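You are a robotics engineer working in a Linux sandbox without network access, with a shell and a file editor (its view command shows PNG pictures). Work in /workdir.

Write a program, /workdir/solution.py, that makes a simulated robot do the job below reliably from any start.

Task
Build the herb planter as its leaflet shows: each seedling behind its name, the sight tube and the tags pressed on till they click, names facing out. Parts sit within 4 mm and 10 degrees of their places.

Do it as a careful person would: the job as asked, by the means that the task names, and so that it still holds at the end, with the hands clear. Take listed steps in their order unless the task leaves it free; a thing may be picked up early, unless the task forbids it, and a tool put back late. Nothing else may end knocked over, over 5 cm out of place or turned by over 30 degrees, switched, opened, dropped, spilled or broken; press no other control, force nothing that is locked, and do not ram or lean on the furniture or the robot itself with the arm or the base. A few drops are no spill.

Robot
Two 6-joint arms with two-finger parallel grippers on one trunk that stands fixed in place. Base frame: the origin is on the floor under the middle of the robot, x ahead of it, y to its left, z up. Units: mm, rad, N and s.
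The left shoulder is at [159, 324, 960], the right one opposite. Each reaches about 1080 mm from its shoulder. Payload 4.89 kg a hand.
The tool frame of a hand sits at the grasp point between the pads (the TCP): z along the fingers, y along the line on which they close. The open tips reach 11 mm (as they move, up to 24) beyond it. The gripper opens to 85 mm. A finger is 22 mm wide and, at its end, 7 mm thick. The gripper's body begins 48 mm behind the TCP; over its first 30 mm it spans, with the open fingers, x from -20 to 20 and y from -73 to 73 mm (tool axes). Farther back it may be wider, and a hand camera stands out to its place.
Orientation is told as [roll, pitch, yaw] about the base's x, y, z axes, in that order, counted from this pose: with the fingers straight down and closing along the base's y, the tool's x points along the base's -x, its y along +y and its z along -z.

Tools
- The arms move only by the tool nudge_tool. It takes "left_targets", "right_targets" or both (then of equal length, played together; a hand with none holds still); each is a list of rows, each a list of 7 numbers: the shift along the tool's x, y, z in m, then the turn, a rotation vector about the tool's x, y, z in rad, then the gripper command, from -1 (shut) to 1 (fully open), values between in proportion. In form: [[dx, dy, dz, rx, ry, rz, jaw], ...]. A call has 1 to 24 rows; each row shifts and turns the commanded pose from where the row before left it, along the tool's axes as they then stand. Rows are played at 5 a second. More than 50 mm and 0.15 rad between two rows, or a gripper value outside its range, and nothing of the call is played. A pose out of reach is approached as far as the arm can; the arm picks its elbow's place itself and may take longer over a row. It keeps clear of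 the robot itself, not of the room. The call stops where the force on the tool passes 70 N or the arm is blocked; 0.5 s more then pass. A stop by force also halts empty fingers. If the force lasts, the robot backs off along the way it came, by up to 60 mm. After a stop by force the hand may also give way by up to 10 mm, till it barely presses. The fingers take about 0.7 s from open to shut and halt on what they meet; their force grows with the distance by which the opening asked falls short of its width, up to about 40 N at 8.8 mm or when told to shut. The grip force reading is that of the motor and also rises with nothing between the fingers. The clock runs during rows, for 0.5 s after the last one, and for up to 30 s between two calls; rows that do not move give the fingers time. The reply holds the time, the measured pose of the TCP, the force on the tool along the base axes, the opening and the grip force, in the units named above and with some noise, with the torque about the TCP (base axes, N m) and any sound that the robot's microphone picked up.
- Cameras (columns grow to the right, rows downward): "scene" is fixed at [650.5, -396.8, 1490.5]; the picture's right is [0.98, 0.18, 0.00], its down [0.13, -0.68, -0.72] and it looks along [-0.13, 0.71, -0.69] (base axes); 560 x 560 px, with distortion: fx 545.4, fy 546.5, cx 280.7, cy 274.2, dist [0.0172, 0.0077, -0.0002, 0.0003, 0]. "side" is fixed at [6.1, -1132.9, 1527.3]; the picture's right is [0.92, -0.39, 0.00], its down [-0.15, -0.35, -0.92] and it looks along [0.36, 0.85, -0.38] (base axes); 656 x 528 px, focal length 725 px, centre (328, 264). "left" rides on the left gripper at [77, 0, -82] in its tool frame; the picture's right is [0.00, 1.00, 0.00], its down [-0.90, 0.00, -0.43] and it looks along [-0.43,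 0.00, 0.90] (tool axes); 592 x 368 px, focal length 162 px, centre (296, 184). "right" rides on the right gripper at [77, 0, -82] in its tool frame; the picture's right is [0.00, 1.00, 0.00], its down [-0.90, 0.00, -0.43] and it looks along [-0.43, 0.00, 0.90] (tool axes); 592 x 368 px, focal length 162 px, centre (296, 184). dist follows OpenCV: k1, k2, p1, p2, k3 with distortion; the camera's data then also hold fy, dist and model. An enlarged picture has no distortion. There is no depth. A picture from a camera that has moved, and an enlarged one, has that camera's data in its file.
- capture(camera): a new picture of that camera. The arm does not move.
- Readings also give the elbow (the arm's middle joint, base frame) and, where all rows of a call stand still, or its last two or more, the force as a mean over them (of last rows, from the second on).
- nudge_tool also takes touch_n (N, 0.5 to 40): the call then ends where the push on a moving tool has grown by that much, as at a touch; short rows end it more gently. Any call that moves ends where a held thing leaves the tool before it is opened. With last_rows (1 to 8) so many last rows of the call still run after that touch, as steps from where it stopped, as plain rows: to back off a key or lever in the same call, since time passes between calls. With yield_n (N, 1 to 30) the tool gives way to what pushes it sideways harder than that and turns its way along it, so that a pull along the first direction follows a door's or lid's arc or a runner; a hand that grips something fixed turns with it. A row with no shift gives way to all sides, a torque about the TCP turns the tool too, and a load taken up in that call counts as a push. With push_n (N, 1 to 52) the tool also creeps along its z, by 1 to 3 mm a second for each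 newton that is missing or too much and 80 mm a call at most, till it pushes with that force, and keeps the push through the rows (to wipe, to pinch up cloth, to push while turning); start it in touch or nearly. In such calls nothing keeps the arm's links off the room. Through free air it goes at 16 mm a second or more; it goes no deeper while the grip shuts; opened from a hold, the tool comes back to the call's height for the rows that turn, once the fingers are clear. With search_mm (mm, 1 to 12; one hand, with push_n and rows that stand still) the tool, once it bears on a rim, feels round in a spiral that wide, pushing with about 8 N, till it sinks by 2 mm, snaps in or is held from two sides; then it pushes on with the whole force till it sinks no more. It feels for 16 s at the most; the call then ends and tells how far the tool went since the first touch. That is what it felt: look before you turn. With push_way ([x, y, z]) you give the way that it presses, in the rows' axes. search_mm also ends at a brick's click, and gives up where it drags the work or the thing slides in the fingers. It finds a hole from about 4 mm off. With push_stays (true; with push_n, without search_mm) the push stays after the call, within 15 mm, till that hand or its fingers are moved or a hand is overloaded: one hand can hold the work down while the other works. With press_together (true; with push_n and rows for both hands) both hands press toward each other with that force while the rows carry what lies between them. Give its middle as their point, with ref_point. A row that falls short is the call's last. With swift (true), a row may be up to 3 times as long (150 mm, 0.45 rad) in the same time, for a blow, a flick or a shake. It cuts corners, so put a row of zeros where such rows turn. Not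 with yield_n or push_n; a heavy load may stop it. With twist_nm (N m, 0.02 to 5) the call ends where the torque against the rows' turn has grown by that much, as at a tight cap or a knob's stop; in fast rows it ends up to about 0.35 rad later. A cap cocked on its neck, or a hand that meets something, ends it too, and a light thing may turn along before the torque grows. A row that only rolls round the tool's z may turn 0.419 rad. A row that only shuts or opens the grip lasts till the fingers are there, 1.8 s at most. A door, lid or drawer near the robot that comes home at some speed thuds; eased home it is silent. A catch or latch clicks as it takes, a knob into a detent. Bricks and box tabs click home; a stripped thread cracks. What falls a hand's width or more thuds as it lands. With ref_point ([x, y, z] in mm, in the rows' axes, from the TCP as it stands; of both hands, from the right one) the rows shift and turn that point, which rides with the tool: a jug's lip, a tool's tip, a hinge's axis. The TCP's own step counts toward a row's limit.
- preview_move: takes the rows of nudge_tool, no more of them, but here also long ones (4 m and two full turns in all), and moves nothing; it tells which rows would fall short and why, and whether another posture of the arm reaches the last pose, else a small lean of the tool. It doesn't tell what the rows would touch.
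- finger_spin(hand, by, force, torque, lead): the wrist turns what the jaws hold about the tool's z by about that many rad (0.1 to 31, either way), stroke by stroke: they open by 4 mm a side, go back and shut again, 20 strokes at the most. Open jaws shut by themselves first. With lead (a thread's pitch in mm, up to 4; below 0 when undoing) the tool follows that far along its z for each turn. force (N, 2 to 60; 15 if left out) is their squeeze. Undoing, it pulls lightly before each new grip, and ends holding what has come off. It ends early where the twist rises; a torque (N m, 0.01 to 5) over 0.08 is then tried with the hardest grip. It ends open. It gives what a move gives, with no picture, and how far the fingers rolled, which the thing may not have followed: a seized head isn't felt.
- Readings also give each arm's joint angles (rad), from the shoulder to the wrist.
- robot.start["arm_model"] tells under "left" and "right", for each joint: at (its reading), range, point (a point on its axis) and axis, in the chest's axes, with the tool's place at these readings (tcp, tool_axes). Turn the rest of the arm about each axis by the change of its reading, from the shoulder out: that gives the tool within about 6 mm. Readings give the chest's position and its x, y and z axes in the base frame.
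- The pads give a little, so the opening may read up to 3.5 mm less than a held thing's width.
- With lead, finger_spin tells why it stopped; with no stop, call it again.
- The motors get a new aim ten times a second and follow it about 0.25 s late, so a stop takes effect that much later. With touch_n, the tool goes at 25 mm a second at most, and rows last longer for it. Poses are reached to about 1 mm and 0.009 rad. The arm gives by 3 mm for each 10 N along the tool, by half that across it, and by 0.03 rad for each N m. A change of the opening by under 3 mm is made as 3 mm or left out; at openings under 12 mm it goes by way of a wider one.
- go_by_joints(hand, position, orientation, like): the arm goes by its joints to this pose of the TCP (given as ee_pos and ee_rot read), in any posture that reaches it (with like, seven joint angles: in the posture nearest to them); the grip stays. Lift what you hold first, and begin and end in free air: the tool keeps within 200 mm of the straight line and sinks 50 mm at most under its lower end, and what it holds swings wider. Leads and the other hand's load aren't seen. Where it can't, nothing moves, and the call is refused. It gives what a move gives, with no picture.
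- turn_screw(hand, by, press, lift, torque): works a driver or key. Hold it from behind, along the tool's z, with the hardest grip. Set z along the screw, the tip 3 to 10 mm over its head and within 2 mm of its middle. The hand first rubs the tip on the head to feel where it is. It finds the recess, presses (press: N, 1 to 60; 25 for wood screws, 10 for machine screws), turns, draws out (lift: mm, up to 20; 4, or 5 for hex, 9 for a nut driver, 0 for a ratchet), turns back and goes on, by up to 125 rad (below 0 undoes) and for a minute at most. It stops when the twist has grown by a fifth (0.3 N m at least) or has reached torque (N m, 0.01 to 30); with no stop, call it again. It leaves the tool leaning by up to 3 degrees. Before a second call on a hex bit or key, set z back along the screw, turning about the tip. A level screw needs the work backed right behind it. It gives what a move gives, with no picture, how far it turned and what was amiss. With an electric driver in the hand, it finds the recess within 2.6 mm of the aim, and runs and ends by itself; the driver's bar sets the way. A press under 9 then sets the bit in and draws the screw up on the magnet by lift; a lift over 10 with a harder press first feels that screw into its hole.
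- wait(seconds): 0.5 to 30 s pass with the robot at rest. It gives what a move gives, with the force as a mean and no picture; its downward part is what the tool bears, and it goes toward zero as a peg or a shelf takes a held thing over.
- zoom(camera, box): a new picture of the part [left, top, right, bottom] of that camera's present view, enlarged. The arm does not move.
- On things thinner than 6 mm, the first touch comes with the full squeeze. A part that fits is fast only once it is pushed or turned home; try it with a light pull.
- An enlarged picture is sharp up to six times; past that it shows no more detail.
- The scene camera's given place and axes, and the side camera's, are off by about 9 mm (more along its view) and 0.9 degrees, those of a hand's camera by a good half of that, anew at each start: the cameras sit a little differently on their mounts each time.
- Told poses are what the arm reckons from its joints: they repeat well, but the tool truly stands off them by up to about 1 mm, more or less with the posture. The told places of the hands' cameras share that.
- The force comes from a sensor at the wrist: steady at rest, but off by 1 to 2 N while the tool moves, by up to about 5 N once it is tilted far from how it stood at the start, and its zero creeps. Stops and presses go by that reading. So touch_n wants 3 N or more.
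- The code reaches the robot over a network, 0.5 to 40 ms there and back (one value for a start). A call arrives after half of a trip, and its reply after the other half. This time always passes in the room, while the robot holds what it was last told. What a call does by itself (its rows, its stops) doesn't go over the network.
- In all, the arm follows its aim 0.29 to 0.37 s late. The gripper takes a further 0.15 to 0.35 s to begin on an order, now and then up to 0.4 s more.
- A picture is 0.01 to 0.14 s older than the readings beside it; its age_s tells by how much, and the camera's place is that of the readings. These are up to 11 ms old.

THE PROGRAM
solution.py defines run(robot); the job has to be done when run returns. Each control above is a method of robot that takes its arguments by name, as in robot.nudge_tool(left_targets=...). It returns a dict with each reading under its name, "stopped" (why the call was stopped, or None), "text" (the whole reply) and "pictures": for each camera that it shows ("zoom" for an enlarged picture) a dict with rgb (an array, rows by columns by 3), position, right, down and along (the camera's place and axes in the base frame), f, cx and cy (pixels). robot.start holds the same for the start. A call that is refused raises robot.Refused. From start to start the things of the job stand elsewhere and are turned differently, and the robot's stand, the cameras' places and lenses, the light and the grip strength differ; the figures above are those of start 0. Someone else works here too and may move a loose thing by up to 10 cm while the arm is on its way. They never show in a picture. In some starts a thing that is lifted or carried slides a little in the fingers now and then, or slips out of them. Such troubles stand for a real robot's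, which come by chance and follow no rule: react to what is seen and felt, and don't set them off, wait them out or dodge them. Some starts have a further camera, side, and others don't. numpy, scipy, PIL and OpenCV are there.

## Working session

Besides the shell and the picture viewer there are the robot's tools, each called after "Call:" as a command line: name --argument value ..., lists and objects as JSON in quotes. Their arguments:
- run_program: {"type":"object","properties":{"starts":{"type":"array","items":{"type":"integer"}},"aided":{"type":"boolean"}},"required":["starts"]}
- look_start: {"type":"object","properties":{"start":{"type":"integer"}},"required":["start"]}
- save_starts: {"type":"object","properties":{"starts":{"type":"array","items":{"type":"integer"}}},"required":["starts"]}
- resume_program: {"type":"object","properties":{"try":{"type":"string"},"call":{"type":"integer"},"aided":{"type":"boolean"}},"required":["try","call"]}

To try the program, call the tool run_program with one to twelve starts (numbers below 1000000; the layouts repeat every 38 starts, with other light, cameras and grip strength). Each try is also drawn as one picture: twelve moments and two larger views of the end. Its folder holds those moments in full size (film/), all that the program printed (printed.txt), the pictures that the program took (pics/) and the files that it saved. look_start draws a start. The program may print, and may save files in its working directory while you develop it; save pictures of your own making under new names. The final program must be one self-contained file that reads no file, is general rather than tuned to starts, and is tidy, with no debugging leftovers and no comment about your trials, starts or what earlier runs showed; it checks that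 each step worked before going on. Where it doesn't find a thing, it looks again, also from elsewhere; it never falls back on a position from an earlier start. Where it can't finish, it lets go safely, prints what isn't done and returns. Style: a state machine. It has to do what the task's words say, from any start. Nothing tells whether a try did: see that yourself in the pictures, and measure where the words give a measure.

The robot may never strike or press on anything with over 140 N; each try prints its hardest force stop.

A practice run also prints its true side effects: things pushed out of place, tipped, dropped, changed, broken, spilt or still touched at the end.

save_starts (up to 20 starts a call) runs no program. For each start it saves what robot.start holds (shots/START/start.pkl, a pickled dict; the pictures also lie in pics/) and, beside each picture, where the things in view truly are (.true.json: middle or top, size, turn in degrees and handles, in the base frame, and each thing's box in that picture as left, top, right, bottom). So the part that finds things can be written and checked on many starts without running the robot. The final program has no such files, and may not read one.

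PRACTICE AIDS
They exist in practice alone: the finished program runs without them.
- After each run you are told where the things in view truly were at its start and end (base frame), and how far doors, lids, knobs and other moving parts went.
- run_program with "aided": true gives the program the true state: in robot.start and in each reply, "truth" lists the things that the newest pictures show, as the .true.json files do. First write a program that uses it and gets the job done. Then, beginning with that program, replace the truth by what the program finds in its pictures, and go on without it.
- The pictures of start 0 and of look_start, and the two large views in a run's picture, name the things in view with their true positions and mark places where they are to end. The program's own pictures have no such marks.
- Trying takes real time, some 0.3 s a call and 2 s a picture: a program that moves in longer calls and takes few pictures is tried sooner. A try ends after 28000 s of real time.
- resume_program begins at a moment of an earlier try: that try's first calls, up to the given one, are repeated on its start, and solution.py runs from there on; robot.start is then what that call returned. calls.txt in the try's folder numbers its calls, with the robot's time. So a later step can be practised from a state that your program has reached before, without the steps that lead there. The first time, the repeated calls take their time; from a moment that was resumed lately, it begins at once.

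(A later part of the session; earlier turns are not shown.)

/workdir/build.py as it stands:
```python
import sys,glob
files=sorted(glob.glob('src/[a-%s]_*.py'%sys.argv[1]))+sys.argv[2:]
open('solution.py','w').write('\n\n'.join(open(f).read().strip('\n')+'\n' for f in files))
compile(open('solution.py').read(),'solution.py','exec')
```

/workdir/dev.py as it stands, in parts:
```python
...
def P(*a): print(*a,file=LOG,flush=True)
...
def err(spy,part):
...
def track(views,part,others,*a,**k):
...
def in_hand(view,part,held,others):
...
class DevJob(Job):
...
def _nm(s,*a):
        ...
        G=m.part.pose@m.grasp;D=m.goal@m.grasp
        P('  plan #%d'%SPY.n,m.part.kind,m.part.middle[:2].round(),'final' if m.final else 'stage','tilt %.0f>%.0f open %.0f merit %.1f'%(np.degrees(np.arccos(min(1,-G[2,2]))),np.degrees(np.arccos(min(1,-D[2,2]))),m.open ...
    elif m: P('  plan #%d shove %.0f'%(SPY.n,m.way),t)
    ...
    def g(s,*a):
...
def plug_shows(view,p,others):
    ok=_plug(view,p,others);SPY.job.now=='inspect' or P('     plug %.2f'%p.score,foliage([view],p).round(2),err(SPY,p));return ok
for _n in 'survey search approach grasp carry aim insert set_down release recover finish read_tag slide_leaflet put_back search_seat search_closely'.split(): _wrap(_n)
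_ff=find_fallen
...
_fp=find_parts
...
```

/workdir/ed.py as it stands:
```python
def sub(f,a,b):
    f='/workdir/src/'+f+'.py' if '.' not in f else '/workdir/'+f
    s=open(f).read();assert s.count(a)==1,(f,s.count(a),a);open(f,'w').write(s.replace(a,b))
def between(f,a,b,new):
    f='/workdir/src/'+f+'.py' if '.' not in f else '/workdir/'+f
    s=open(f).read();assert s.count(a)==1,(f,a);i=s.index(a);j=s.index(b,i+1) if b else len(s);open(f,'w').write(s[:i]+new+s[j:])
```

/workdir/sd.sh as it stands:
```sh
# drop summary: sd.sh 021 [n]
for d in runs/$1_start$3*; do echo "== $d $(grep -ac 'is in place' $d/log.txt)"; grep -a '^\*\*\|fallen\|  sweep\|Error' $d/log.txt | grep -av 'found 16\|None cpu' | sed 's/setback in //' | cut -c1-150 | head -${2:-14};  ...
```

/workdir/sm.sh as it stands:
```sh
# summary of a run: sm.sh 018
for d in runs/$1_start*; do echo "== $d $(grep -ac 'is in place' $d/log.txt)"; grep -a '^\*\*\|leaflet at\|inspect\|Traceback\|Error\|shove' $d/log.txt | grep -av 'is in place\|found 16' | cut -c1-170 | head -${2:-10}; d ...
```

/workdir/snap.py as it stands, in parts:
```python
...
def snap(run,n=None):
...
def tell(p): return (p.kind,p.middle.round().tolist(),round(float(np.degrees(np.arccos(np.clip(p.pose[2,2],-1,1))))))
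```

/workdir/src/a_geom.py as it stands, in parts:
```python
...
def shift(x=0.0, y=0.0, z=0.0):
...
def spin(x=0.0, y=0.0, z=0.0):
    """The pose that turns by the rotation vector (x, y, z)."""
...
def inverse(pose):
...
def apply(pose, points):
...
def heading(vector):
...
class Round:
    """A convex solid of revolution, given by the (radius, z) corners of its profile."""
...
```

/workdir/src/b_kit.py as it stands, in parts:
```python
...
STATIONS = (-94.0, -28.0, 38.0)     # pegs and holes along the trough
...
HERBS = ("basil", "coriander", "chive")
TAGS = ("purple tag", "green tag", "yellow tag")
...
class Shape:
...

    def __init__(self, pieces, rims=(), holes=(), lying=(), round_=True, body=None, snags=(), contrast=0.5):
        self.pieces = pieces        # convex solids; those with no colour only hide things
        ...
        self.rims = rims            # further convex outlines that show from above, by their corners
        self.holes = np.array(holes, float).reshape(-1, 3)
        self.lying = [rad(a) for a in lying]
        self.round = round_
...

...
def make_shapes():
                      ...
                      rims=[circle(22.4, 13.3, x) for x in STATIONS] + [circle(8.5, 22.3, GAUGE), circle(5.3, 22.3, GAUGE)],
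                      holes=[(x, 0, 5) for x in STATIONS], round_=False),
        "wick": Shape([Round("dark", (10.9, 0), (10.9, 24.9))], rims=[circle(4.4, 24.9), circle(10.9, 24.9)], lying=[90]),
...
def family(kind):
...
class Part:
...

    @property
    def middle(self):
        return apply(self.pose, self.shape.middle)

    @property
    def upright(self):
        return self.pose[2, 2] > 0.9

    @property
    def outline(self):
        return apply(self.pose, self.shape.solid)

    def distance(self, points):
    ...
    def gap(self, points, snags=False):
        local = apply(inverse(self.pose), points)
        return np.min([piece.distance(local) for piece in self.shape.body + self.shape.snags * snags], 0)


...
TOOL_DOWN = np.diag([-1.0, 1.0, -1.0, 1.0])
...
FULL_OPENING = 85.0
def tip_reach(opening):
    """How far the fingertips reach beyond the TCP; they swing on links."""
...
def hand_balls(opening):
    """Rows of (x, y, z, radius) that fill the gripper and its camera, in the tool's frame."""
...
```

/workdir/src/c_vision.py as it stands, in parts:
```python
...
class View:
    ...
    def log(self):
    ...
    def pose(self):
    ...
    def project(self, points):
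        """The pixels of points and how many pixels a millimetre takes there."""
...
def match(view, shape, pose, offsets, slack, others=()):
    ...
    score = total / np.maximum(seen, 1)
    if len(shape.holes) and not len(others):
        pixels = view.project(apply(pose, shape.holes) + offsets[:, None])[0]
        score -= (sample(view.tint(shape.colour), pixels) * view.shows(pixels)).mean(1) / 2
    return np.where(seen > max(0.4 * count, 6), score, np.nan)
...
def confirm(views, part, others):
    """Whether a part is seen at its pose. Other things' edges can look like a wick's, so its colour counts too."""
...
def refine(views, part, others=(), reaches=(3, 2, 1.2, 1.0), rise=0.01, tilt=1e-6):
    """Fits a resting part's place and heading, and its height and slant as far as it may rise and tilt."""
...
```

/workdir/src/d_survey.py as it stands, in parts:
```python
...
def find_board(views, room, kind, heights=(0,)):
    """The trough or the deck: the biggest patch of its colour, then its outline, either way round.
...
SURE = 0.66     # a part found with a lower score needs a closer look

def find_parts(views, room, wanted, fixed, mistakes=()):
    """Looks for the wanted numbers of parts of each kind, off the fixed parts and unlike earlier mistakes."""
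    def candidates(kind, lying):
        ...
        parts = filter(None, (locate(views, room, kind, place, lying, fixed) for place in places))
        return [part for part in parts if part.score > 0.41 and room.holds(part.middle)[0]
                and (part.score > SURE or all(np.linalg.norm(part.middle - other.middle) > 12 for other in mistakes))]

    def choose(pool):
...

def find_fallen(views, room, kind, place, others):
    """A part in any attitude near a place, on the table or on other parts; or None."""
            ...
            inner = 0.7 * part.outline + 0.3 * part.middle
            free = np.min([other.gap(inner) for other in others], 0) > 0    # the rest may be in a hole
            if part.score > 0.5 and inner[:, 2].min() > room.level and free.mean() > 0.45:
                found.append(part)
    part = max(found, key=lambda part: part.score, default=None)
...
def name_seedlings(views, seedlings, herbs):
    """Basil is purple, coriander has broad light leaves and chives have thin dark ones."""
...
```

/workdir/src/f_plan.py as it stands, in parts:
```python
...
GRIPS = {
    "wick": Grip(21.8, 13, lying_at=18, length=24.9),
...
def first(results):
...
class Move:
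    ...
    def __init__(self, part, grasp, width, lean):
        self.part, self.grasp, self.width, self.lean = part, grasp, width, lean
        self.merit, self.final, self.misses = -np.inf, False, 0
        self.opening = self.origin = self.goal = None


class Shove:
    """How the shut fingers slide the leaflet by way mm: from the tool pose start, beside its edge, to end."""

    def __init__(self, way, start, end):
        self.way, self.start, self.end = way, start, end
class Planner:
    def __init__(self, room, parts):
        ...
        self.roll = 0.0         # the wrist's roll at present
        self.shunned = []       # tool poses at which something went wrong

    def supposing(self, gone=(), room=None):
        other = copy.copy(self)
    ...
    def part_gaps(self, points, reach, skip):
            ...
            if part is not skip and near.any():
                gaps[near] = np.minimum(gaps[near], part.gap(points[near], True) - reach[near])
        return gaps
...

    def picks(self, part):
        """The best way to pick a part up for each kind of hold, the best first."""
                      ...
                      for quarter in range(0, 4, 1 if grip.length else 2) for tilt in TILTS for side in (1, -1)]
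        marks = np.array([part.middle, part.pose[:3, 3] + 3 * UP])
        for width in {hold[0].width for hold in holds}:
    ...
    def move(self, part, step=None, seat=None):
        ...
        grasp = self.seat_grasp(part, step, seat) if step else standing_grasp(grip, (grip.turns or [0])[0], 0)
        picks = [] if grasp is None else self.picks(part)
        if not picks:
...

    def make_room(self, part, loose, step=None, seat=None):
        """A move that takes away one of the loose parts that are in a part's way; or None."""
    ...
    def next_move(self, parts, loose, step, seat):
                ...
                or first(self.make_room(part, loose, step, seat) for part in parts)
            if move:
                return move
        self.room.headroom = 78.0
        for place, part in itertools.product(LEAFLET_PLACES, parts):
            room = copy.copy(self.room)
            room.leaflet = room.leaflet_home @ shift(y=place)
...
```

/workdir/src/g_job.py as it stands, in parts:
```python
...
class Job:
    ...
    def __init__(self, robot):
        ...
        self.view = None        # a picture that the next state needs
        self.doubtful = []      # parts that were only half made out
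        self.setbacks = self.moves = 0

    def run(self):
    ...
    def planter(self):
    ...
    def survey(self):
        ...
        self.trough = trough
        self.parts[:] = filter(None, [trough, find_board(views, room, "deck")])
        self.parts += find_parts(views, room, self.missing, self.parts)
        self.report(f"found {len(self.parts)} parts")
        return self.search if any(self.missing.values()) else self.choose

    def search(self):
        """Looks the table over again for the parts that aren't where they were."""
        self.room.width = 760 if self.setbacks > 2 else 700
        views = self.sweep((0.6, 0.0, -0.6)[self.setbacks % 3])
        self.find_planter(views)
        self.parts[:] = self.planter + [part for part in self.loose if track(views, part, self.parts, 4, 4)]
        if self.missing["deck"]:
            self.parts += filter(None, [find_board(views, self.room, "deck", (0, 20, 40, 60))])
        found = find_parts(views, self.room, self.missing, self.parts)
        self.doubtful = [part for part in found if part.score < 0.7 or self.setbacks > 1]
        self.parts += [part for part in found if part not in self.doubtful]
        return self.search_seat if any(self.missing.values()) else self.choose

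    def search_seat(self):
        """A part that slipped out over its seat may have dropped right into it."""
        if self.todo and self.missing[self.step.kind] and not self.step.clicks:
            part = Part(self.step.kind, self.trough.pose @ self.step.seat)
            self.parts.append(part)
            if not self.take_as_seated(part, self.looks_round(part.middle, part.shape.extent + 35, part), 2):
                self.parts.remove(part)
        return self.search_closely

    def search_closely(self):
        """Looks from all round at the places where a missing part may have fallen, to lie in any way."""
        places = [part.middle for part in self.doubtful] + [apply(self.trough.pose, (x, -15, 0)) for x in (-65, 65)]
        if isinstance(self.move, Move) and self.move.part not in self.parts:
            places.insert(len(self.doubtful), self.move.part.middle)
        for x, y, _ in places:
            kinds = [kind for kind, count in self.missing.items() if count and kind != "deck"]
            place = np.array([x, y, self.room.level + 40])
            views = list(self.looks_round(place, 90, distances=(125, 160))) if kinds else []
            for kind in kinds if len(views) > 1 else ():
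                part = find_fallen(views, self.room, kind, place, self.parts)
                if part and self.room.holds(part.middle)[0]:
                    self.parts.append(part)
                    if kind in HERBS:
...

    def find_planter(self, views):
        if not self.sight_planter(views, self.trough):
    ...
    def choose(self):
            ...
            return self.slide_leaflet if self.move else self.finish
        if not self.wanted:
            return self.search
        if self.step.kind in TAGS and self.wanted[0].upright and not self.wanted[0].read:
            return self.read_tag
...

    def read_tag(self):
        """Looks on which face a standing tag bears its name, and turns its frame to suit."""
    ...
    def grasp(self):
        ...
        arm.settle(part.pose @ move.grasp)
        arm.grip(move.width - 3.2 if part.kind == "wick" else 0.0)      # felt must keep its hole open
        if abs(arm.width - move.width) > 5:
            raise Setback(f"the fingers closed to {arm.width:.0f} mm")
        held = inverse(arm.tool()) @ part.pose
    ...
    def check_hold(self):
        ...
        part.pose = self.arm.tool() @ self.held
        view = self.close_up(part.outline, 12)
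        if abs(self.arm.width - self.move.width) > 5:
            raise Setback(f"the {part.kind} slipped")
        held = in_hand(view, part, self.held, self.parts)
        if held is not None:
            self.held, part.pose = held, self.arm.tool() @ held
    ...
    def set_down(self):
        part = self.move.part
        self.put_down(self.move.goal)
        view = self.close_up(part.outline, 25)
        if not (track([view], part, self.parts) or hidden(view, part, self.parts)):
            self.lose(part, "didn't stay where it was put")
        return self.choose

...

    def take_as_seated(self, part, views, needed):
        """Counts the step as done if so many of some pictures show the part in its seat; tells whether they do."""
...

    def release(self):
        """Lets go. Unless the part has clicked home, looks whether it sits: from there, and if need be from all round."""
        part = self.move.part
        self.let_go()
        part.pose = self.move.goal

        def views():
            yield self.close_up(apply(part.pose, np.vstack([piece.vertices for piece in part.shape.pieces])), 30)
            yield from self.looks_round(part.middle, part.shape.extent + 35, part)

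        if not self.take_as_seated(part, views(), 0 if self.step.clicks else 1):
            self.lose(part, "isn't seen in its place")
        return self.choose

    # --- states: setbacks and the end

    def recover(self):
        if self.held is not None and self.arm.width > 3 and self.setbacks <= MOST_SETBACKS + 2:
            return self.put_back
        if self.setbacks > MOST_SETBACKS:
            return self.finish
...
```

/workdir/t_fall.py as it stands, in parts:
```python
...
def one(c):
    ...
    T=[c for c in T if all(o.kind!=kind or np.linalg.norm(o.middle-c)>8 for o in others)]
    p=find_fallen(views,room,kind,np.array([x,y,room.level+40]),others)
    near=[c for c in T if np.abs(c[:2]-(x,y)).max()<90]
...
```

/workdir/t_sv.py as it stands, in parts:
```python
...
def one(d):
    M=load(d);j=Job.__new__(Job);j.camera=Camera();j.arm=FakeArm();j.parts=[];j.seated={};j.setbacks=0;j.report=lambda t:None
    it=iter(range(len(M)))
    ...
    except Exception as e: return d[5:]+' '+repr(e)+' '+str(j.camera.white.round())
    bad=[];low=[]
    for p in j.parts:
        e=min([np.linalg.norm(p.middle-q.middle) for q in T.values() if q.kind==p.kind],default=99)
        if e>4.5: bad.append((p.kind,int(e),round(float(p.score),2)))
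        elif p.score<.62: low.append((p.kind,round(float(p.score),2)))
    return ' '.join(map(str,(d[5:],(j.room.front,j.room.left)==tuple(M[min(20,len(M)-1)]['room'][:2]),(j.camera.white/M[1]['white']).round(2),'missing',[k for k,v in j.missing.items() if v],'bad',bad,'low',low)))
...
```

```bash
cd /workdir && cp -r src src_021 && cat > /tmp/e8.py <<'EOF'
import sys;sys.path.insert(0,'/workdir')
from ed import *
# hollows
sub('b_kit','''def __init__(self, pieces, rims=(), holes=(), lying=(), round_=True, body=None, snags=(), contrast=0.5):''',
'''def __init__(self, pieces, rims=(), holes=(), lying=(), round_=True, body=None, snags=(), contrast=0.5):''')
sub('b_kit','''        self.holes = np.array(holes, float).reshape(-1, 3)
''','''        self.holes = holes          # round solids that are cut out of the body
''')
sub('b_kit','''holes=[(x, 0, 5) for x in STATIONS], round_=False),''','''holes=[Round(None, (22.4, -30), (22.4, 40), x=x) for x in STATIONS], round_=False),''')
sub('b_kit','''        return np.min([piece.distance(local) for piece in self.shape.body + self.shape.snags * snags], 0)
''','''        solid = np.min([piece.distance(local) for piece in self.shape.body + self.shape.snags * snags], 0)
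        return np.max([solid, *(-hole.distance(local) for hole in self.shape.holes)], 0)
''')
sub('c_vision','''    if len(shape.holes) and not len(others):
        pixels = view.project(apply(pose, shape.holes) + offsets[:, None])[0]
''','''    if shape.holes and not len(others):
        pixels = view.project(apply(pose, [(hole.x, hole.y, 5) for hole in shape.holes]) + offsets[:, None])[0]
''')
sub('d_survey','''        return [part for part in parts if part.score > 0.41 and room.holds(part.middle)[0]
                and (part.score > SURE or all(np.linalg.norm(part.middle - other.middle) > 12 for other in mistakes))]
''','''        return [part for part in parts if part.score > 0.41 and room.holds(part.middle)[0] and not repeats(part, mistakes)]
''')
sub('d_survey','''def find_parts(views, room, wanted, fixed, mistakes=()):''','''def repeats(part, mistakes):
    return part.score < SURE and any(np.linalg.norm(part.middle - other.middle) < 12 for other in mistakes)


def find_parts(views, room, wanted, fixed, mistakes):''')
sub('d_survey','def find_fallen(views, room, kind, place, others):','def find_fallen(views, room, kind, place, others, mistakes):')
sub('d_survey','''            free = np.min([other.gap(inner) for other in others], 0) > 0    # the rest may be in a hole
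            if part.score > 0.5 and inner[:, 2].min() > room.level and free.mean() > 0.45:
''','''            free = inner[:, 2].min() > room.level and min(other.gap(inner).min() for other in others) > 0
            if part.score > 0.5 and free and not repeats(part, mistakes):
''')
sub('d_survey','''def find_fallen(''','''def examine(views, part, others):
    """Whether close pictures from several sides show a part about where it is guessed to be; fits it there."""
    if part.kind in HERBS and part.upright:
        return sum(plug_shows(view, part, others) for view in views) > 1
    refine(views, part, others, (4, 2.5, 1.5, 1.2, 1.0), 4)
    return confirm(views, part, others) and part.score > SURE


def find_fallen(''')
# planner
sub('f_plan','''        self.merit, self.final, self.misses = -np.inf, False, 0
''','''        self.merit, self.final, self.misses = -np.inf, False, 0
        self.rough = False      # whether the part may turn in any way as the fingers shut
''')
sub('f_plan','''        self.opening = self.origin = self.goal = None

''','''        self.opening = self.origin = self.goal = None

    def fits(self, width):
        """Whether the fingers may be holding the part at this width."""
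        return (3 if self.rough else self.width - 5) < width < self.width + 5

''')
between('f_plan','    def picks(self, part):','        marks = np.array([part.middle, part.pose','''    def picks(self, part, holds):
        """For each list of like moves the one that picks the part up best; the best of them first."""
''')
sub('f_plan','''class Shove:''','''def fair_holds(part):
    """Lists of like moves whose pads lie flat on a part."""
    grip, holds = GRIPS[part.kind], []
    if part.pose[2, 2] > 0.4:
        holds += [[Move(part, standing_grasp(grip, turn, lean), grip.width, abs(lean)) for turn in turns]
                  for lean in (LEANS if grip.lean > 0.1 else LEANS[:1])
                  for turns in ([[turn] for turn in grip.turns] if grip.turns else [np.arange(24) * np.pi / 12])]
    if not part.upright:
        holds += [[Move(part, *lying_grasp(part, part.pose, quarter, tilt, side), tilt / 4)]
                  for quarter in range(0, 4, 1 if grip.length else 2) for tilt in TILTS for side in (1, -1)]
    return holds


def rough_holds(part):
    """Moves that just pinch a part somewhere near its middle, one to a list."""
    holds = []
    for yaw, lean, aside, depth in itertools.product(np.arange(24) * np.pi / 12, LEANS[:7], (0, 6, -6, 10, -10), (7, 2, -3)):
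        tool = shift(*part.middle) @ spin(z=yaw) @ TOOL_DOWN @ spin(y=lean)
        width = 4 * np.ceil(np.abs(apply(inverse(tool), part.outline)[:, 1]).max() / 2 - 0.25)
        if width < FULL_OPENING - 8:
            grasp = inverse(part.pose) @ tool @ shift(aside, 0, depth - tip_reach(width))
            holds.append([Move(part, grasp, width, abs(lean) / 2 + (abs(aside) + width - depth) / 25)])
            holds[-1][0].rough = True
    return holds


class Shove:''')
sub('f_plan','picks = [] if grasp is None else self.picks(part)','picks = [] if grasp is None else self.picks(part, fair_holds(part))')
sub('f_plan','''    def make_room(self,''','''    def fish_out(self, part):
        """A move that gets a badly lying part to a free spot anyhow; or None."""
        lowest = part.outline[:, 2].min()
        goals = np.array([shift(*spot - part.middle[:2], self.room.level - lowest) @ part.pose for spot in self.free_spots(part)])
        return self.best_of(self.picks(part, rough_holds(part)), lambda _: (goals, 0.0))

    def make_room(self,''')
sub('f_plan','''                if move:
                    return move
        return None

    def route(''','''                if move:
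                    return move
        return first(self.fish_out(part) for part in parts)

    def route(''')
# job
sub('g_job','''        self.doubtful = []      # parts that were only half made out
''','''        self.doubtful = []      # parts that were only half made out
        self.mistakes = []      # and those that turned out not to be there
''')
sub('g_job','''    @property
    def wanted(self):
        """The loose parts that would do for the next step."""
        return [part for part in self.loose if part.kind == self.step.kind]
''','''    @property
    def strays(self):
        """The loose parts that lie in or on the planter."""
        return [part for part in self.loose if self.trough.distance(np.array([[*part.middle[:2], self.room.level + 4]])) < 0]

    @property
    def wanted(self):
        """The loose parts that would do for the next step."""
        return [part for part in self.strays or self.loose if part.kind == self.step.kind]
''')
between('g_job','''        self.parts[:] = filter(None, [trough, find_board(views, room, "deck")])''','    def find_planter(self, views):','''        self.parts[:] = filter(None, [trough, find_board(views, room, "deck")])
        return self.take_stock(views)

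    def search(self):
        """Looks the table over again for the parts that aren't where they were."""
        self.room.width = 760 if self.setbacks > 2 else 700
        views = self.sweep((0.6, 0.0, -0.6)[self.setbacks % 3])
        self.find_planter(views)
        self.parts[:] = self.planter + [part for part in self.loose if track(views, part, self.parts, 4, 4)]
        return self.take_stock(views)

    def take_stock(self, views):
        if self.missing["deck"]:
            self.parts += filter(None, [find_board(views, self.room, "deck", (0, 20, 40, 60))])
        found = find_parts(views, self.room, self.missing, self.parts, self.mistakes)
        self.doubtful = [part for part in found if part.score < SURE]
        self.parts += [part for part in found if part not in self.doubtful]
        return self.search_closely if any(self.missing.values()) else self.choose

    def search_closely(self):
        """Looks from all round at the doubtful parts, where the last one was lost, and at the planter."""
        for part in self.doubtful:
            if self.missing[part.kind] and self.look_for([part], part.middle) and part not in self.parts:
                self.mistakes.append(part)
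        if isinstance(self.move, Move):
            kind = self.move.part.kind
            seats = [Part(kind, self.trough.pose @ step.seat) for step in self.todo if family(step.kind) == family(kind)]
            for place in [self.move.part.middle] + [apply(self.trough.pose, (x, -15, 0)) for x in (-65, 65)]:
                self.look_for([seat for seat in seats if np.hypot(*(seat.middle - place)[:2]) < 70], place)
        if self.todo and not (self.wanted or self.strays):
            raise Setback(f"no {self.step.kind} in sight")
        return self.choose

    def look_for(self, guesses, place):
        """Looks near a place for the missing parts: as they are guessed to lie, then in any way; tells whether it could."""
        place = np.array([*place[:2], self.room.level + 40])
        kinds = [kind for kind, count in self.missing.items() if count and kind != "deck"]
        views = list(self.looks_round(place, 90, distances=(125, 160))) if kinds else []
        for kind in kinds if len(views) > 1 else ():
            part = first(guess for guess in guesses if guess.kind == kind and examine(views, guess, self.parts)) \\
                or find_fallen(views, self.room, kind, place, self.parts, self.mistakes)
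            if part and self.room.holds(part.middle)[0]:
                self.parts.append(part)
                if kind in HERBS and part not in guesses:
                    name_seedlings(views, [part], [herb for herb in HERBS if herb == kind or self.missing[herb]])
        return len(views) > 1

''')
between('g_job','''        if not self.wanted:
            return self.search
''','    def read_tag(self):','''        if not (self.wanted or self.strays):
            return self.search
        if self.step.kind in TAGS and any(tag.upright and not tag.read for tag in self.wanted):
            return self.read_tag
        parts = self.wanted or self.strays
        goal = (self.step, self.trough.pose @ self.step.seat) if self.wanted else (None, None)
        move = self.planner.next_move(parts, self.loose, *goal)
        if move is None:
            self.mistakes += parts
            self.parts[:] = [part for part in self.parts if part not in parts]
            raise Setback(f"no way to take the {parts[0].kind}")
        self.move = move
        return self.slide_leaflet if isinstance(move, Shove) else self.approach

''')
sub('g_job','''        arm.grip(move.width - 3.2 if part.kind == "wick" else 0.0)      # felt must keep its hole open
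        if abs(arm.width - move.width) > 5:
''','''        soft = GRIPS["wick"].width if move.rough else move.width
        arm.grip(soft - 3.2 if part.kind == "wick" else 0.0)      # felt must keep its hole open
        if not move.fits(arm.width):
''')
sub('g_job','''        view = self.close_up(part.outline, 12)
        if abs(self.arm.width - self.move.width) > 5:
            raise Setback(f"the {part.kind} slipped")
        held = in_hand(view, part, self.held, self.parts)
''','''        view = self.close_up(part.outline, 12)
        if not self.move.fits(self.arm.width):
            raise Setback(f"the {part.kind} slipped")
        held = self.held if self.move.rough else in_hand(view, part, self.held, self.parts)
''')
sub('g_job','''        self.put_down(self.move.goal)
        view''','''        self.put_down(self.move.goal)
        if self.move.rough:
            self.parts.remove(part)
            return self.search
        view''')
between('g_job','    def take_as_seated(','    # --- states: setbacks','''    def release(self):
        """Lets go. Unless the part has clicked home, looks whether it sits: from there, and if need be from all round."""
        part, step = self.move.part, self.step
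        self.let_go()
        part.pose = self.move.goal

        def views():
            yield self.close_up(apply(part.pose, np.vstack([piece.vertices for piece in part.shape.pieces])), 30)
            yield from self.looks_round(part.middle, part.shape.extent + 35, part)

        self.seated[step] = part
        if not (step.clicks or any(self.sits(view, step) for view in views())):
            del self.seated[step]
            self.lose(part, "isn't seen in its place")
        self.report(f"the {part.kind} is in place")
        self.setbacks = self.moves = 0
        self.planner.shunned.clear()
        return self.choose

''')
EOF
python3 /tmp/e8.py && sed -i 's/room.level+40\]),others)/room.level+40]),others,[])/' t_fall.py && time OMP_NUM_THREADS=1 python3 t_fall.py 021 wick tube; python3 - <<'EOF'
exec(open('/workdir/snap.py').read())
import time
for r in ('021_4','021_10','021_5'):
    pl,step,loose,w=snap(r);print(r,[tell(p) for p in w]);t=time.time()
    for p in w:
        if p.pose[2,2]<0: p.pose=p.pose @ shift(*p.shape.middle) @ spin(x=np.pi) @ shift(*-p.shape.middle);p.pose=p.pose@spin(z=heading(p.pose[2,:2])-np.pi/2)
    m=pl.next_move(w,loose,step,pl.parts[0].pose@step.seat)
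    print(m and (m.rough,m.width,m.opening,round(m.merit,1),apply(inverse(m.part.pose@m.grasp),m.part.middle).round(),np.degrees(np.arccos(-(m.part.pose@m.grasp)[2,2])).round()),round(time.time()-t))
EOF
```

```text
10 42 wick true [737. 285. 757.] -> 0.69 [737. 286. 758.] tilt 71 err 2 cpu 6
16 36 wick true [648. 322. 760.] -> 0.92 [648. 323. 759.] tilt 0 err 2 cpu 1
18 26 wick true None -> None cpu 6
18 30 wick true None -> None cpu 6
18 56 wick true None -> None cpu 5
18 60 wick true [633. 352. 753.] -> 0.76 [634. 352. 754.] tilt 1 err 1 cpu 5
18 64 wick true None -> None cpu 5
18 68 wick true None -> None cpu 6
20 77 tube true [637. 268. 836.] -> None cpu 11
20 81 tube true None -> None cpu 10
20 85 tube true [637. 268. 836.] -> 0.74 [637. 268. 836.] tilt 0 err 0 cpu 12
20 98 tube true [637. 268. 836.] -> None cpu 12
21 36 wick true [606. 449. 760.] -> 0.92 [606. 449. 760.] tilt 0 err 1 cpu 1
22 76 tube true [695. 284. 838.] -> 0.69 [699. 258. 868.] tilt 138 err 39 cpu 14
22 80 tube true None -> None cpu 10
22 84 tube true [695. 284. 838.] -> 0.53 [692. 288. 843.] tilt 150 err 7 cpu 12
22 96 tube true [695. 284. 838.] -> 0.71 [699. 258. 868.] tilt 138 err 39 cpu 14
4 51 wick true [647. 338. 768.] -> 0.90 [648. 338. 767.] tilt 59 err 1 cpu 6
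5 48 wick true [565. 438. 756.] -> 0.63 [565. 440. 753.] tilt 61 err 3 cpu 2
021_4 [('wick', [648.0, 338.0, 767.0], 121)]
(True, np.float64(28.0), np.float64(50.0), np.float64(-3.3), array([-10.,   0.,  17.]), np.float64(nan)) 7
021_10 [('wick', [738.0, 285.0, 758.0], 113)]
None 5
021_5 [('wick', [565.0, 440.0, 754.0], 117)]
(False, 49, 71, np.float64(7.9), array([ 0.,  0., 25.]), np.float64(0.0)) 5
real	1m14.690s
user	2m25.816s
sys	0m0.118s
<stdin>:8: RuntimeWarning: invalid value encountered in arccos
```

```bash
cd /workdir && python3 - <<'EOF'
import sys;sys.path.insert(0,'/workdir')
from ed import *
sub('d_survey','''            free = inner[:, 2].min() > room.level and min(other.gap(inner).min() for other in others) > 0
            if part.score > 0.5 and free and not repeats(part, mistakes):
''','''            free = np.min([inner[:, 2] - room.level, *(other.gap(inner) for other in others)], 0) > 0
            if part.score > 0.5 and free.mean() > 0.7 and not repeats(part, mistakes):
''')
EOF
OMP_NUM_THREADS=1 python3 t_fall.py 021 tube; python3 - <<'EOF'
exec(open('/workdir/snap.py').read())
pl,step,loose,w=snap('021_10');p=w[0];tr=pl.parts[0]
print((inverse(tr.pose)@p.pose).round(2),apply(inverse(tr.pose),p.middle).round(1))
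H=[h[0] for h in rough_holds(p)];print(len(H))
out=[]
for wd in {m.width for m in H}:
    ms=[m for m in H if m.width==wd];tools=np.array([p.pose@m.grasp for m in ms])
    c=pl.clearance(tools,wd,p);c2=pl.clearance(tools,wd+7,p)
    for m,a,b,t in zip(ms,c,c2,tools): out.append((min(a,b),a,b,wd,(inverse(tr.pose)@t)[:3,1].round(2),(inverse(tr.pose)@t)[:3,2].round(2),apply(inverse(t),p.middle).round()))
for o in sorted(out,key=lambda o:-o[0])[:6]: print(np.round(o[:4],1),*o[4:])
EOF
```

```text
20 77 tube true [637. 268. 836.] -> 0.57 [641. 270. 837.] tilt 11 err 4 cpu 11
20 81 tube true None -> None cpu 10
20 85 tube true [637. 268. 836.] -> 0.74 [637. 268. 836.] tilt 0 err 0 cpu 12
20 98 tube true [637. 268. 836.] -> 0.63 [638. 269. 836.] tilt 5 err 2 cpu 12
22 76 tube true [695. 284. 838.] -> 0.82 [694. 285. 837.] tilt 41 err 1 cpu 14
22 80 tube true None -> None cpu 11
22 84 tube true [695. 284. 838.] -> 0.78 [694. 285. 838.] tilt 41 err 1 cpu 12
22 96 tube true [695. 284. 838.] -> 0.82 [694. 285. 838.] tilt 41 err 1 cpu 14
[[ 2.000e-02  3.900e-01  9.200e-01 -8.000e+00]
 [ 1.000e+00 -1.000e-02 -2.000e-02 -1.740e+01]
 [ 0.000e+00  9.200e-01 -3.900e-01  2.198e+01]
 [ 0.000e+00  0.000e+00  0.000e+00  1.000e+00]] [  3.4 -17.6  17.1]
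2520
[-1.3 -1.1 -1.3 32. ] [-0.96 -0.29  0.  ] [ 0.08 -0.26 -0.96] [-0. -0. 26.]
[-1.3 -1.1 -1.3 32. ] [ 0.96  0.29 -0.  ] [ 0.08 -0.26 -0.96] [ 0.  0. 26.]
[-1.4 -1.4 -1.3 32. ] [-1.   -0.03  0.  ] [ 0.01 -0.28 -0.96] [-6. -0. 26.]
[-1.4 -1.4 -1.  32. ] [-0.47 -0.88 -0.  ] [-0.24  0.13 -0.96] [-10.  -0.  26.]
[-1.4 -1.4 -1.  32. ] [0.47 0.88 0.  ] [-0.24  0.13 -0.96] [10.  0. 26.]
[-1.5 -1.3 -1.5 32. ] [-1.   -0.03  0.  ] [ 0.01 -0.39 -0.92] [-6. -0. 26.]
```

```bash
cd /workdir && python3 - <<'EOF'
import sys;sys.path.insert(0,'/workdir')
from ed import *
sub('f_plan','width = 4 * np.ceil(np.abs(apply(inverse(tool), part.outline)[:, 1]).max() / 2 - 0.25)','width = 3 * (np.abs(apply(inverse(tool), part.outline)[:, 1]).max() // 1.5) - 3')
sub('f_plan','return (3 if self.rough else self.width - 5) < width < self.width + 5','return 3 < width < self.opening - 1 if self.rough else abs(width - self.width) < 5')
EOF
python3 - <<'EOF'
exec(open('/workdir/snap.py').read())
import time
for r in ('021_4','021_10'):
    pl,step,loose,w=snap(r);print(r,[tell(p) for p in w]);t=time.time()
    for p in w:
        if p.pose[2,2]<0: p.pose=p.pose @ shift(*p.shape.middle) @ spin(x=np.pi) @ shift(*-p.shape.middle);p.pose=p.pose@spin(z=heading(p.pose[2,:2])-np.pi/2)
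    m=pl.next_move(w,loose,step,pl.parts[0].pose@step.seat)
    print(m and (m.rough,m.width,m.opening,round(m.merit,1),apply(inverse(m.part.pose@m.grasp),m.part.middle).round(),(inverse(pl.parts[0].pose)@m.part.pose@m.grasp)[:3,1:3].T.round(2)),round(time.time()-t))
EOF
grep -n "search_seat\|inspect\|find_fallen\|find_parts\|found 16" dev.py sm.sh sd.sh t_*.py | cut -c1-120
```

```text
021_4 [('wick', [648.0, 338.0, 767.0], 121)]
(True, np.float64(21.0), np.float64(43.0), np.float64(-1.8), array([-0.,  0., 27.]), array([[-1.,  0.,  0.],
       [-0.,  0., -1.]])) 7
021_10 [('wick', [738.0, 285.0, 758.0], 113)]
None 5
dev.py:39:    if (len(views)==1 or not ok) and SPY.job.now!='inspect': P('     p%d track'%(SPY.pics-1),part.kind,'%.2f'%
dev.py:67:    if SPY.job.now!='inspect': P('     hidden?',part.kind,h)
dev.py:76:        if name=='inspect' and hasattr(s,'inspected'): P('  inspect',' '.join(k[:4]+':'+''.join('+' if a else 
dev.py:96:    ok=_plug(view,p,others);SPY.job.now=='inspect' or P('     plug %.2f'%p.score,foliage([view],p).round(2),er
dev.py:97:for _n in 'survey search approach grasp carry aim insert set_down release recover finish read_tag slide_leafle
dev.py:98:_ff=find_fallen
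dev.py:99:def find_fallen(views,room,kind,place,others):
dev.py:102:_fp=find_parts
dev.py:103:def find_parts(views,room,wanted,fixed):
sm.sh:2:for d in runs/$1_start*; do echo "== $d $(grep -ac 'is in place' $d/log.txt)"; grep -a '^\*\*\|leaflet at\|inspe
sd.sh:2:for d in runs/$1_start$3*; do echo "== $d $(grep -ac 'is in place' $d/log.txt)"; grep -a '^\*\*\|fallen\|  sweep
t_fall.py:10:    p=find_fallen(views,room,kind,np.array([x,y,room.level+40]),others,[])
t_survey.py:29:    parts=find_parts(V[1:5],room,KIT,[tr,dk]);s=''
```

```bash
cd /workdir && python3 - <<'EOF'
exec(open('/workdir/snap.py').read())
pl,step,loose,w=snap('021_10');p=w[0];tr=pl.parts[0]
H=[h[0] for h in rough_holds(p)];print(len(H))
out=[]
for wd in {m.width for m in H}:
    ms=[m for m in H if m.width==wd];tools=np.array([p.pose@m.grasp for m in ms])
    c=pl.clearance(tools,wd,p);c2=pl.room_to_land(tools,p,wd,wd+7)
    for m,a,b,t in zip(ms,c,c2,tools): out.append((min(a,b),a,b,wd,(inverse(tr.pose)@t)[:3,1].round(2),(inverse(tr.pose)@t)[:3,2].round(2),apply(inverse(t),p.middle).round(),t))
for o in sorted(out,key=lambda o:-o[0])[:8:2]:
    print(np.round(o[:4],1),*o[4:7]);b=hand_balls(int(o[3]));P=apply(o[7],b[:,:3]);g=np.min([q.gap(P,True) for q in pl.parts if q is not p],0)-b[:,3]
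    for i in np.argsort(g)[:3]: print('   ',g[i].round(1),b[i].round(),apply(inverse(tr.pose),P[i]).round())
EOF
```

```text
2520
[-0.2 -0.2 -0.2 27. ] [-1.   -0.03  0.  ] [ 0.   -0.14 -0.99] [-0. -0. 22.]
    -0.2 [ 14.  22. -21.   6.] [-18. -26.  62.]
    0.7 [-4. 24.  8.  4.] [-20. -13.  30.]
    1.2 [ 14. -22. -21.   6.] [ 26. -24.  62.]
[-0.6 -0.6 -0.6 27. ] [ 0.96  0.29 -0.  ] [ 0.11 -0.37 -0.92] [ 0.  0. 27.]
    -0.6 [-11. -20.  24.   0.] [-14. -32.  24.]
    -0.4 [  8. -17.   4.   4.] [-17.  -7.  35.]
    0.3 [  8. -17.   9.   4.] [-17.  -9.  30.]
[-0.7 -0.7 -0.7 27. ] [ 0.96  0.29 -0.  ] [ 0.11 -0.37 -0.92] [ 0.  0. 22.]
    -0.7 [-11. -20.  24.   0.] [-13. -34.  20.]
    -0.6 [ -8. -17.  20.   4.] [-11. -29.  21.]
    -0.5 [-11. -14.  24.   0.] [ -6. -32.  20.]
[-0.8 -0.8 -0.8 27. ] [-0.88  0.47  0.  ] [-0.13 -0.24 -0.96] [ 6.  0. 27.]
    -0.8 [ 4. 24. 14.  4.] [-14.  -1.  29.]
    -0.7 [ -8.  40. -27.   6.] [-19.  26.  65.]
    -0.7 [ -8.  40. -27.   6.] [-19.  26.  65.]
```

```bash
cd /workdir && cat > /tmp/e9.py <<'EOF'
import sys;sys.path.insert(0,'/workdir')
from ed import *
sub('f_plan','''        self.shunned = []       # tool poses at which something went wrong
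''','''        self.shunned = []       # tool poses at which something went wrong
        self.graze = 0.0        # how far the hand may seem to reach into a part
''')
sub('f_plan','part.gap(points[near], True) - reach[near])','part.gap(points[near], True) - reach[near] + self.graze)')
between('f_plan','    def fish_out(','    def make_room(','''    def fish_out(self, part):
        """A move that gets a badly lying part to a free spot anyhow; or None."""
        sink, daring = self.room.level - part.outline[:, 2].min(), copy.copy(self)
        goals = np.array([shift(*spot - part.middle[:2], sink) @ part.pose for spot in self.free_spots(part)])
        daring.graze = 1.5
        return self.best_of(daring.picks(part, rough_holds(part)), lambda _: (goals, 0.0))

''')
sub('dev.py',"put_back search_seat search_closely'","put_back take_stock search_closely'")
sub('dev.py','''def find_fallen(views,room,kind,place,others):
    t=time.process_time();p=_ff(views,room,kind,place,others)''','''def find_fallen(views,room,kind,place,others,mi):
    t=time.process_time();p=_ff(views,room,kind,place,others,mi)''')
sub('dev.py','''def find_parts(views,room,wanted,fixed):
    r=_fp(views,room,wanted,fixed)
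    if SPY.job.now=='search': P('  sweep',[k for k,v in wanted.items() if v],[(p.kind,round(p.score,2),p.middle.round().tolist()) for p in r])
''','''_ex=examine
def examine(views,p,others):
    ok=_ex(views,p,others);P('  examine p%d'%(SPY.pics-1),p.kind,ok,'%.2f'%p.score,p.middle.round(),err(SPY,p));return ok
def find_parts(views,room,wanted,fixed,mi):
    r=_fp(views,room,wanted,fixed,mi);n=sum(wanted.values())
    P('  sweep',[k for k,v in wanted.items() if v] if n<6 else '%d of %d'%(len(r),n),[(p.kind,round(float(p.score),2),p.middle.round().tolist()) for p in r if n<6 or p.score<SURE])
''')
sub('dev.py',"'final' if m.final else 'stage'","'final' if m.final else 'ROUGH' if m.rough else 'stage'")
sub('t_sv.py',"j.setbacks=0;","j.setbacks=0;j.mistakes=[];")
sub('t_sv.py',"    bad=[];low=[]\n    for p in j.parts:","    bad=[];low=[];j.parts+=j.doubtful\n    for p in j.parts:")
sub('t_sv.py',"elif p.score<.62","elif p.score<SURE")
EOF
python3 /tmp/e9.py; cat > sd.sh <<'EOF'
# drop summary: sd.sh 021 [n] [start]
for d in runs/$1_start$3*; do echo "== $d $(grep -ac 'is in place' $d/log.txt)"; grep -a '^\*\*\|fallen\|  sweep\|Error\|examine.*True\|ROUGH' $d/log.txt | grep -av 'None cpu\|is in place\|14 of 14 \[\]' | sed 's/setback in //; s/\*\* //' | cut -c1-120 | head -${2:-14}; done
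EOF
time OMP_NUM_THREADS=1 timeout 570 python3 t_sv.py 021 2>&1 | cut -c1-220
```

```text
021_start10 True [1. 1. 1.] missing [] bad [] low []
021_start11 True [1. 1. 1.] missing [] bad [] low []
021_start12 False [1. 1. 1.] missing [] bad [] low [('yellow tag', 0.64)]
021_start16 True [1. 1. 1.] missing [] bad [] low []
021_start17 True [1. 1. 1.] missing [] bad [] low []
021_start18 True [1. 1. 1.] missing [] bad [] low [('wick', 0.6)]
021_start20 True [1. 1. 1.] missing [] bad [] low [('purple tag', 0.62)]
021_start21 True [1.01 1.   1.  ] missing [] bad [] low []
021_start22 True [1. 1. 1.] missing [] bad [] low [('tube', 0.62), ('yellow tag', 0.49)]
021_start4 True [1.   1.   1.01] missing [] bad [] low [('yellow tag', 0.62)]
021_start5 True [1.   1.   0.99] missing [] bad [] low []
021_start9 True [1.   1.01 1.01] missing [] bad [] low [('yellow tag', 0.57)]
real	3m41.555s
user	7m14.371s
sys	0m0.518s
```

```bash
cd /workdir && python3 build.py g truth.py dev.py
```

```text
(no output)
```

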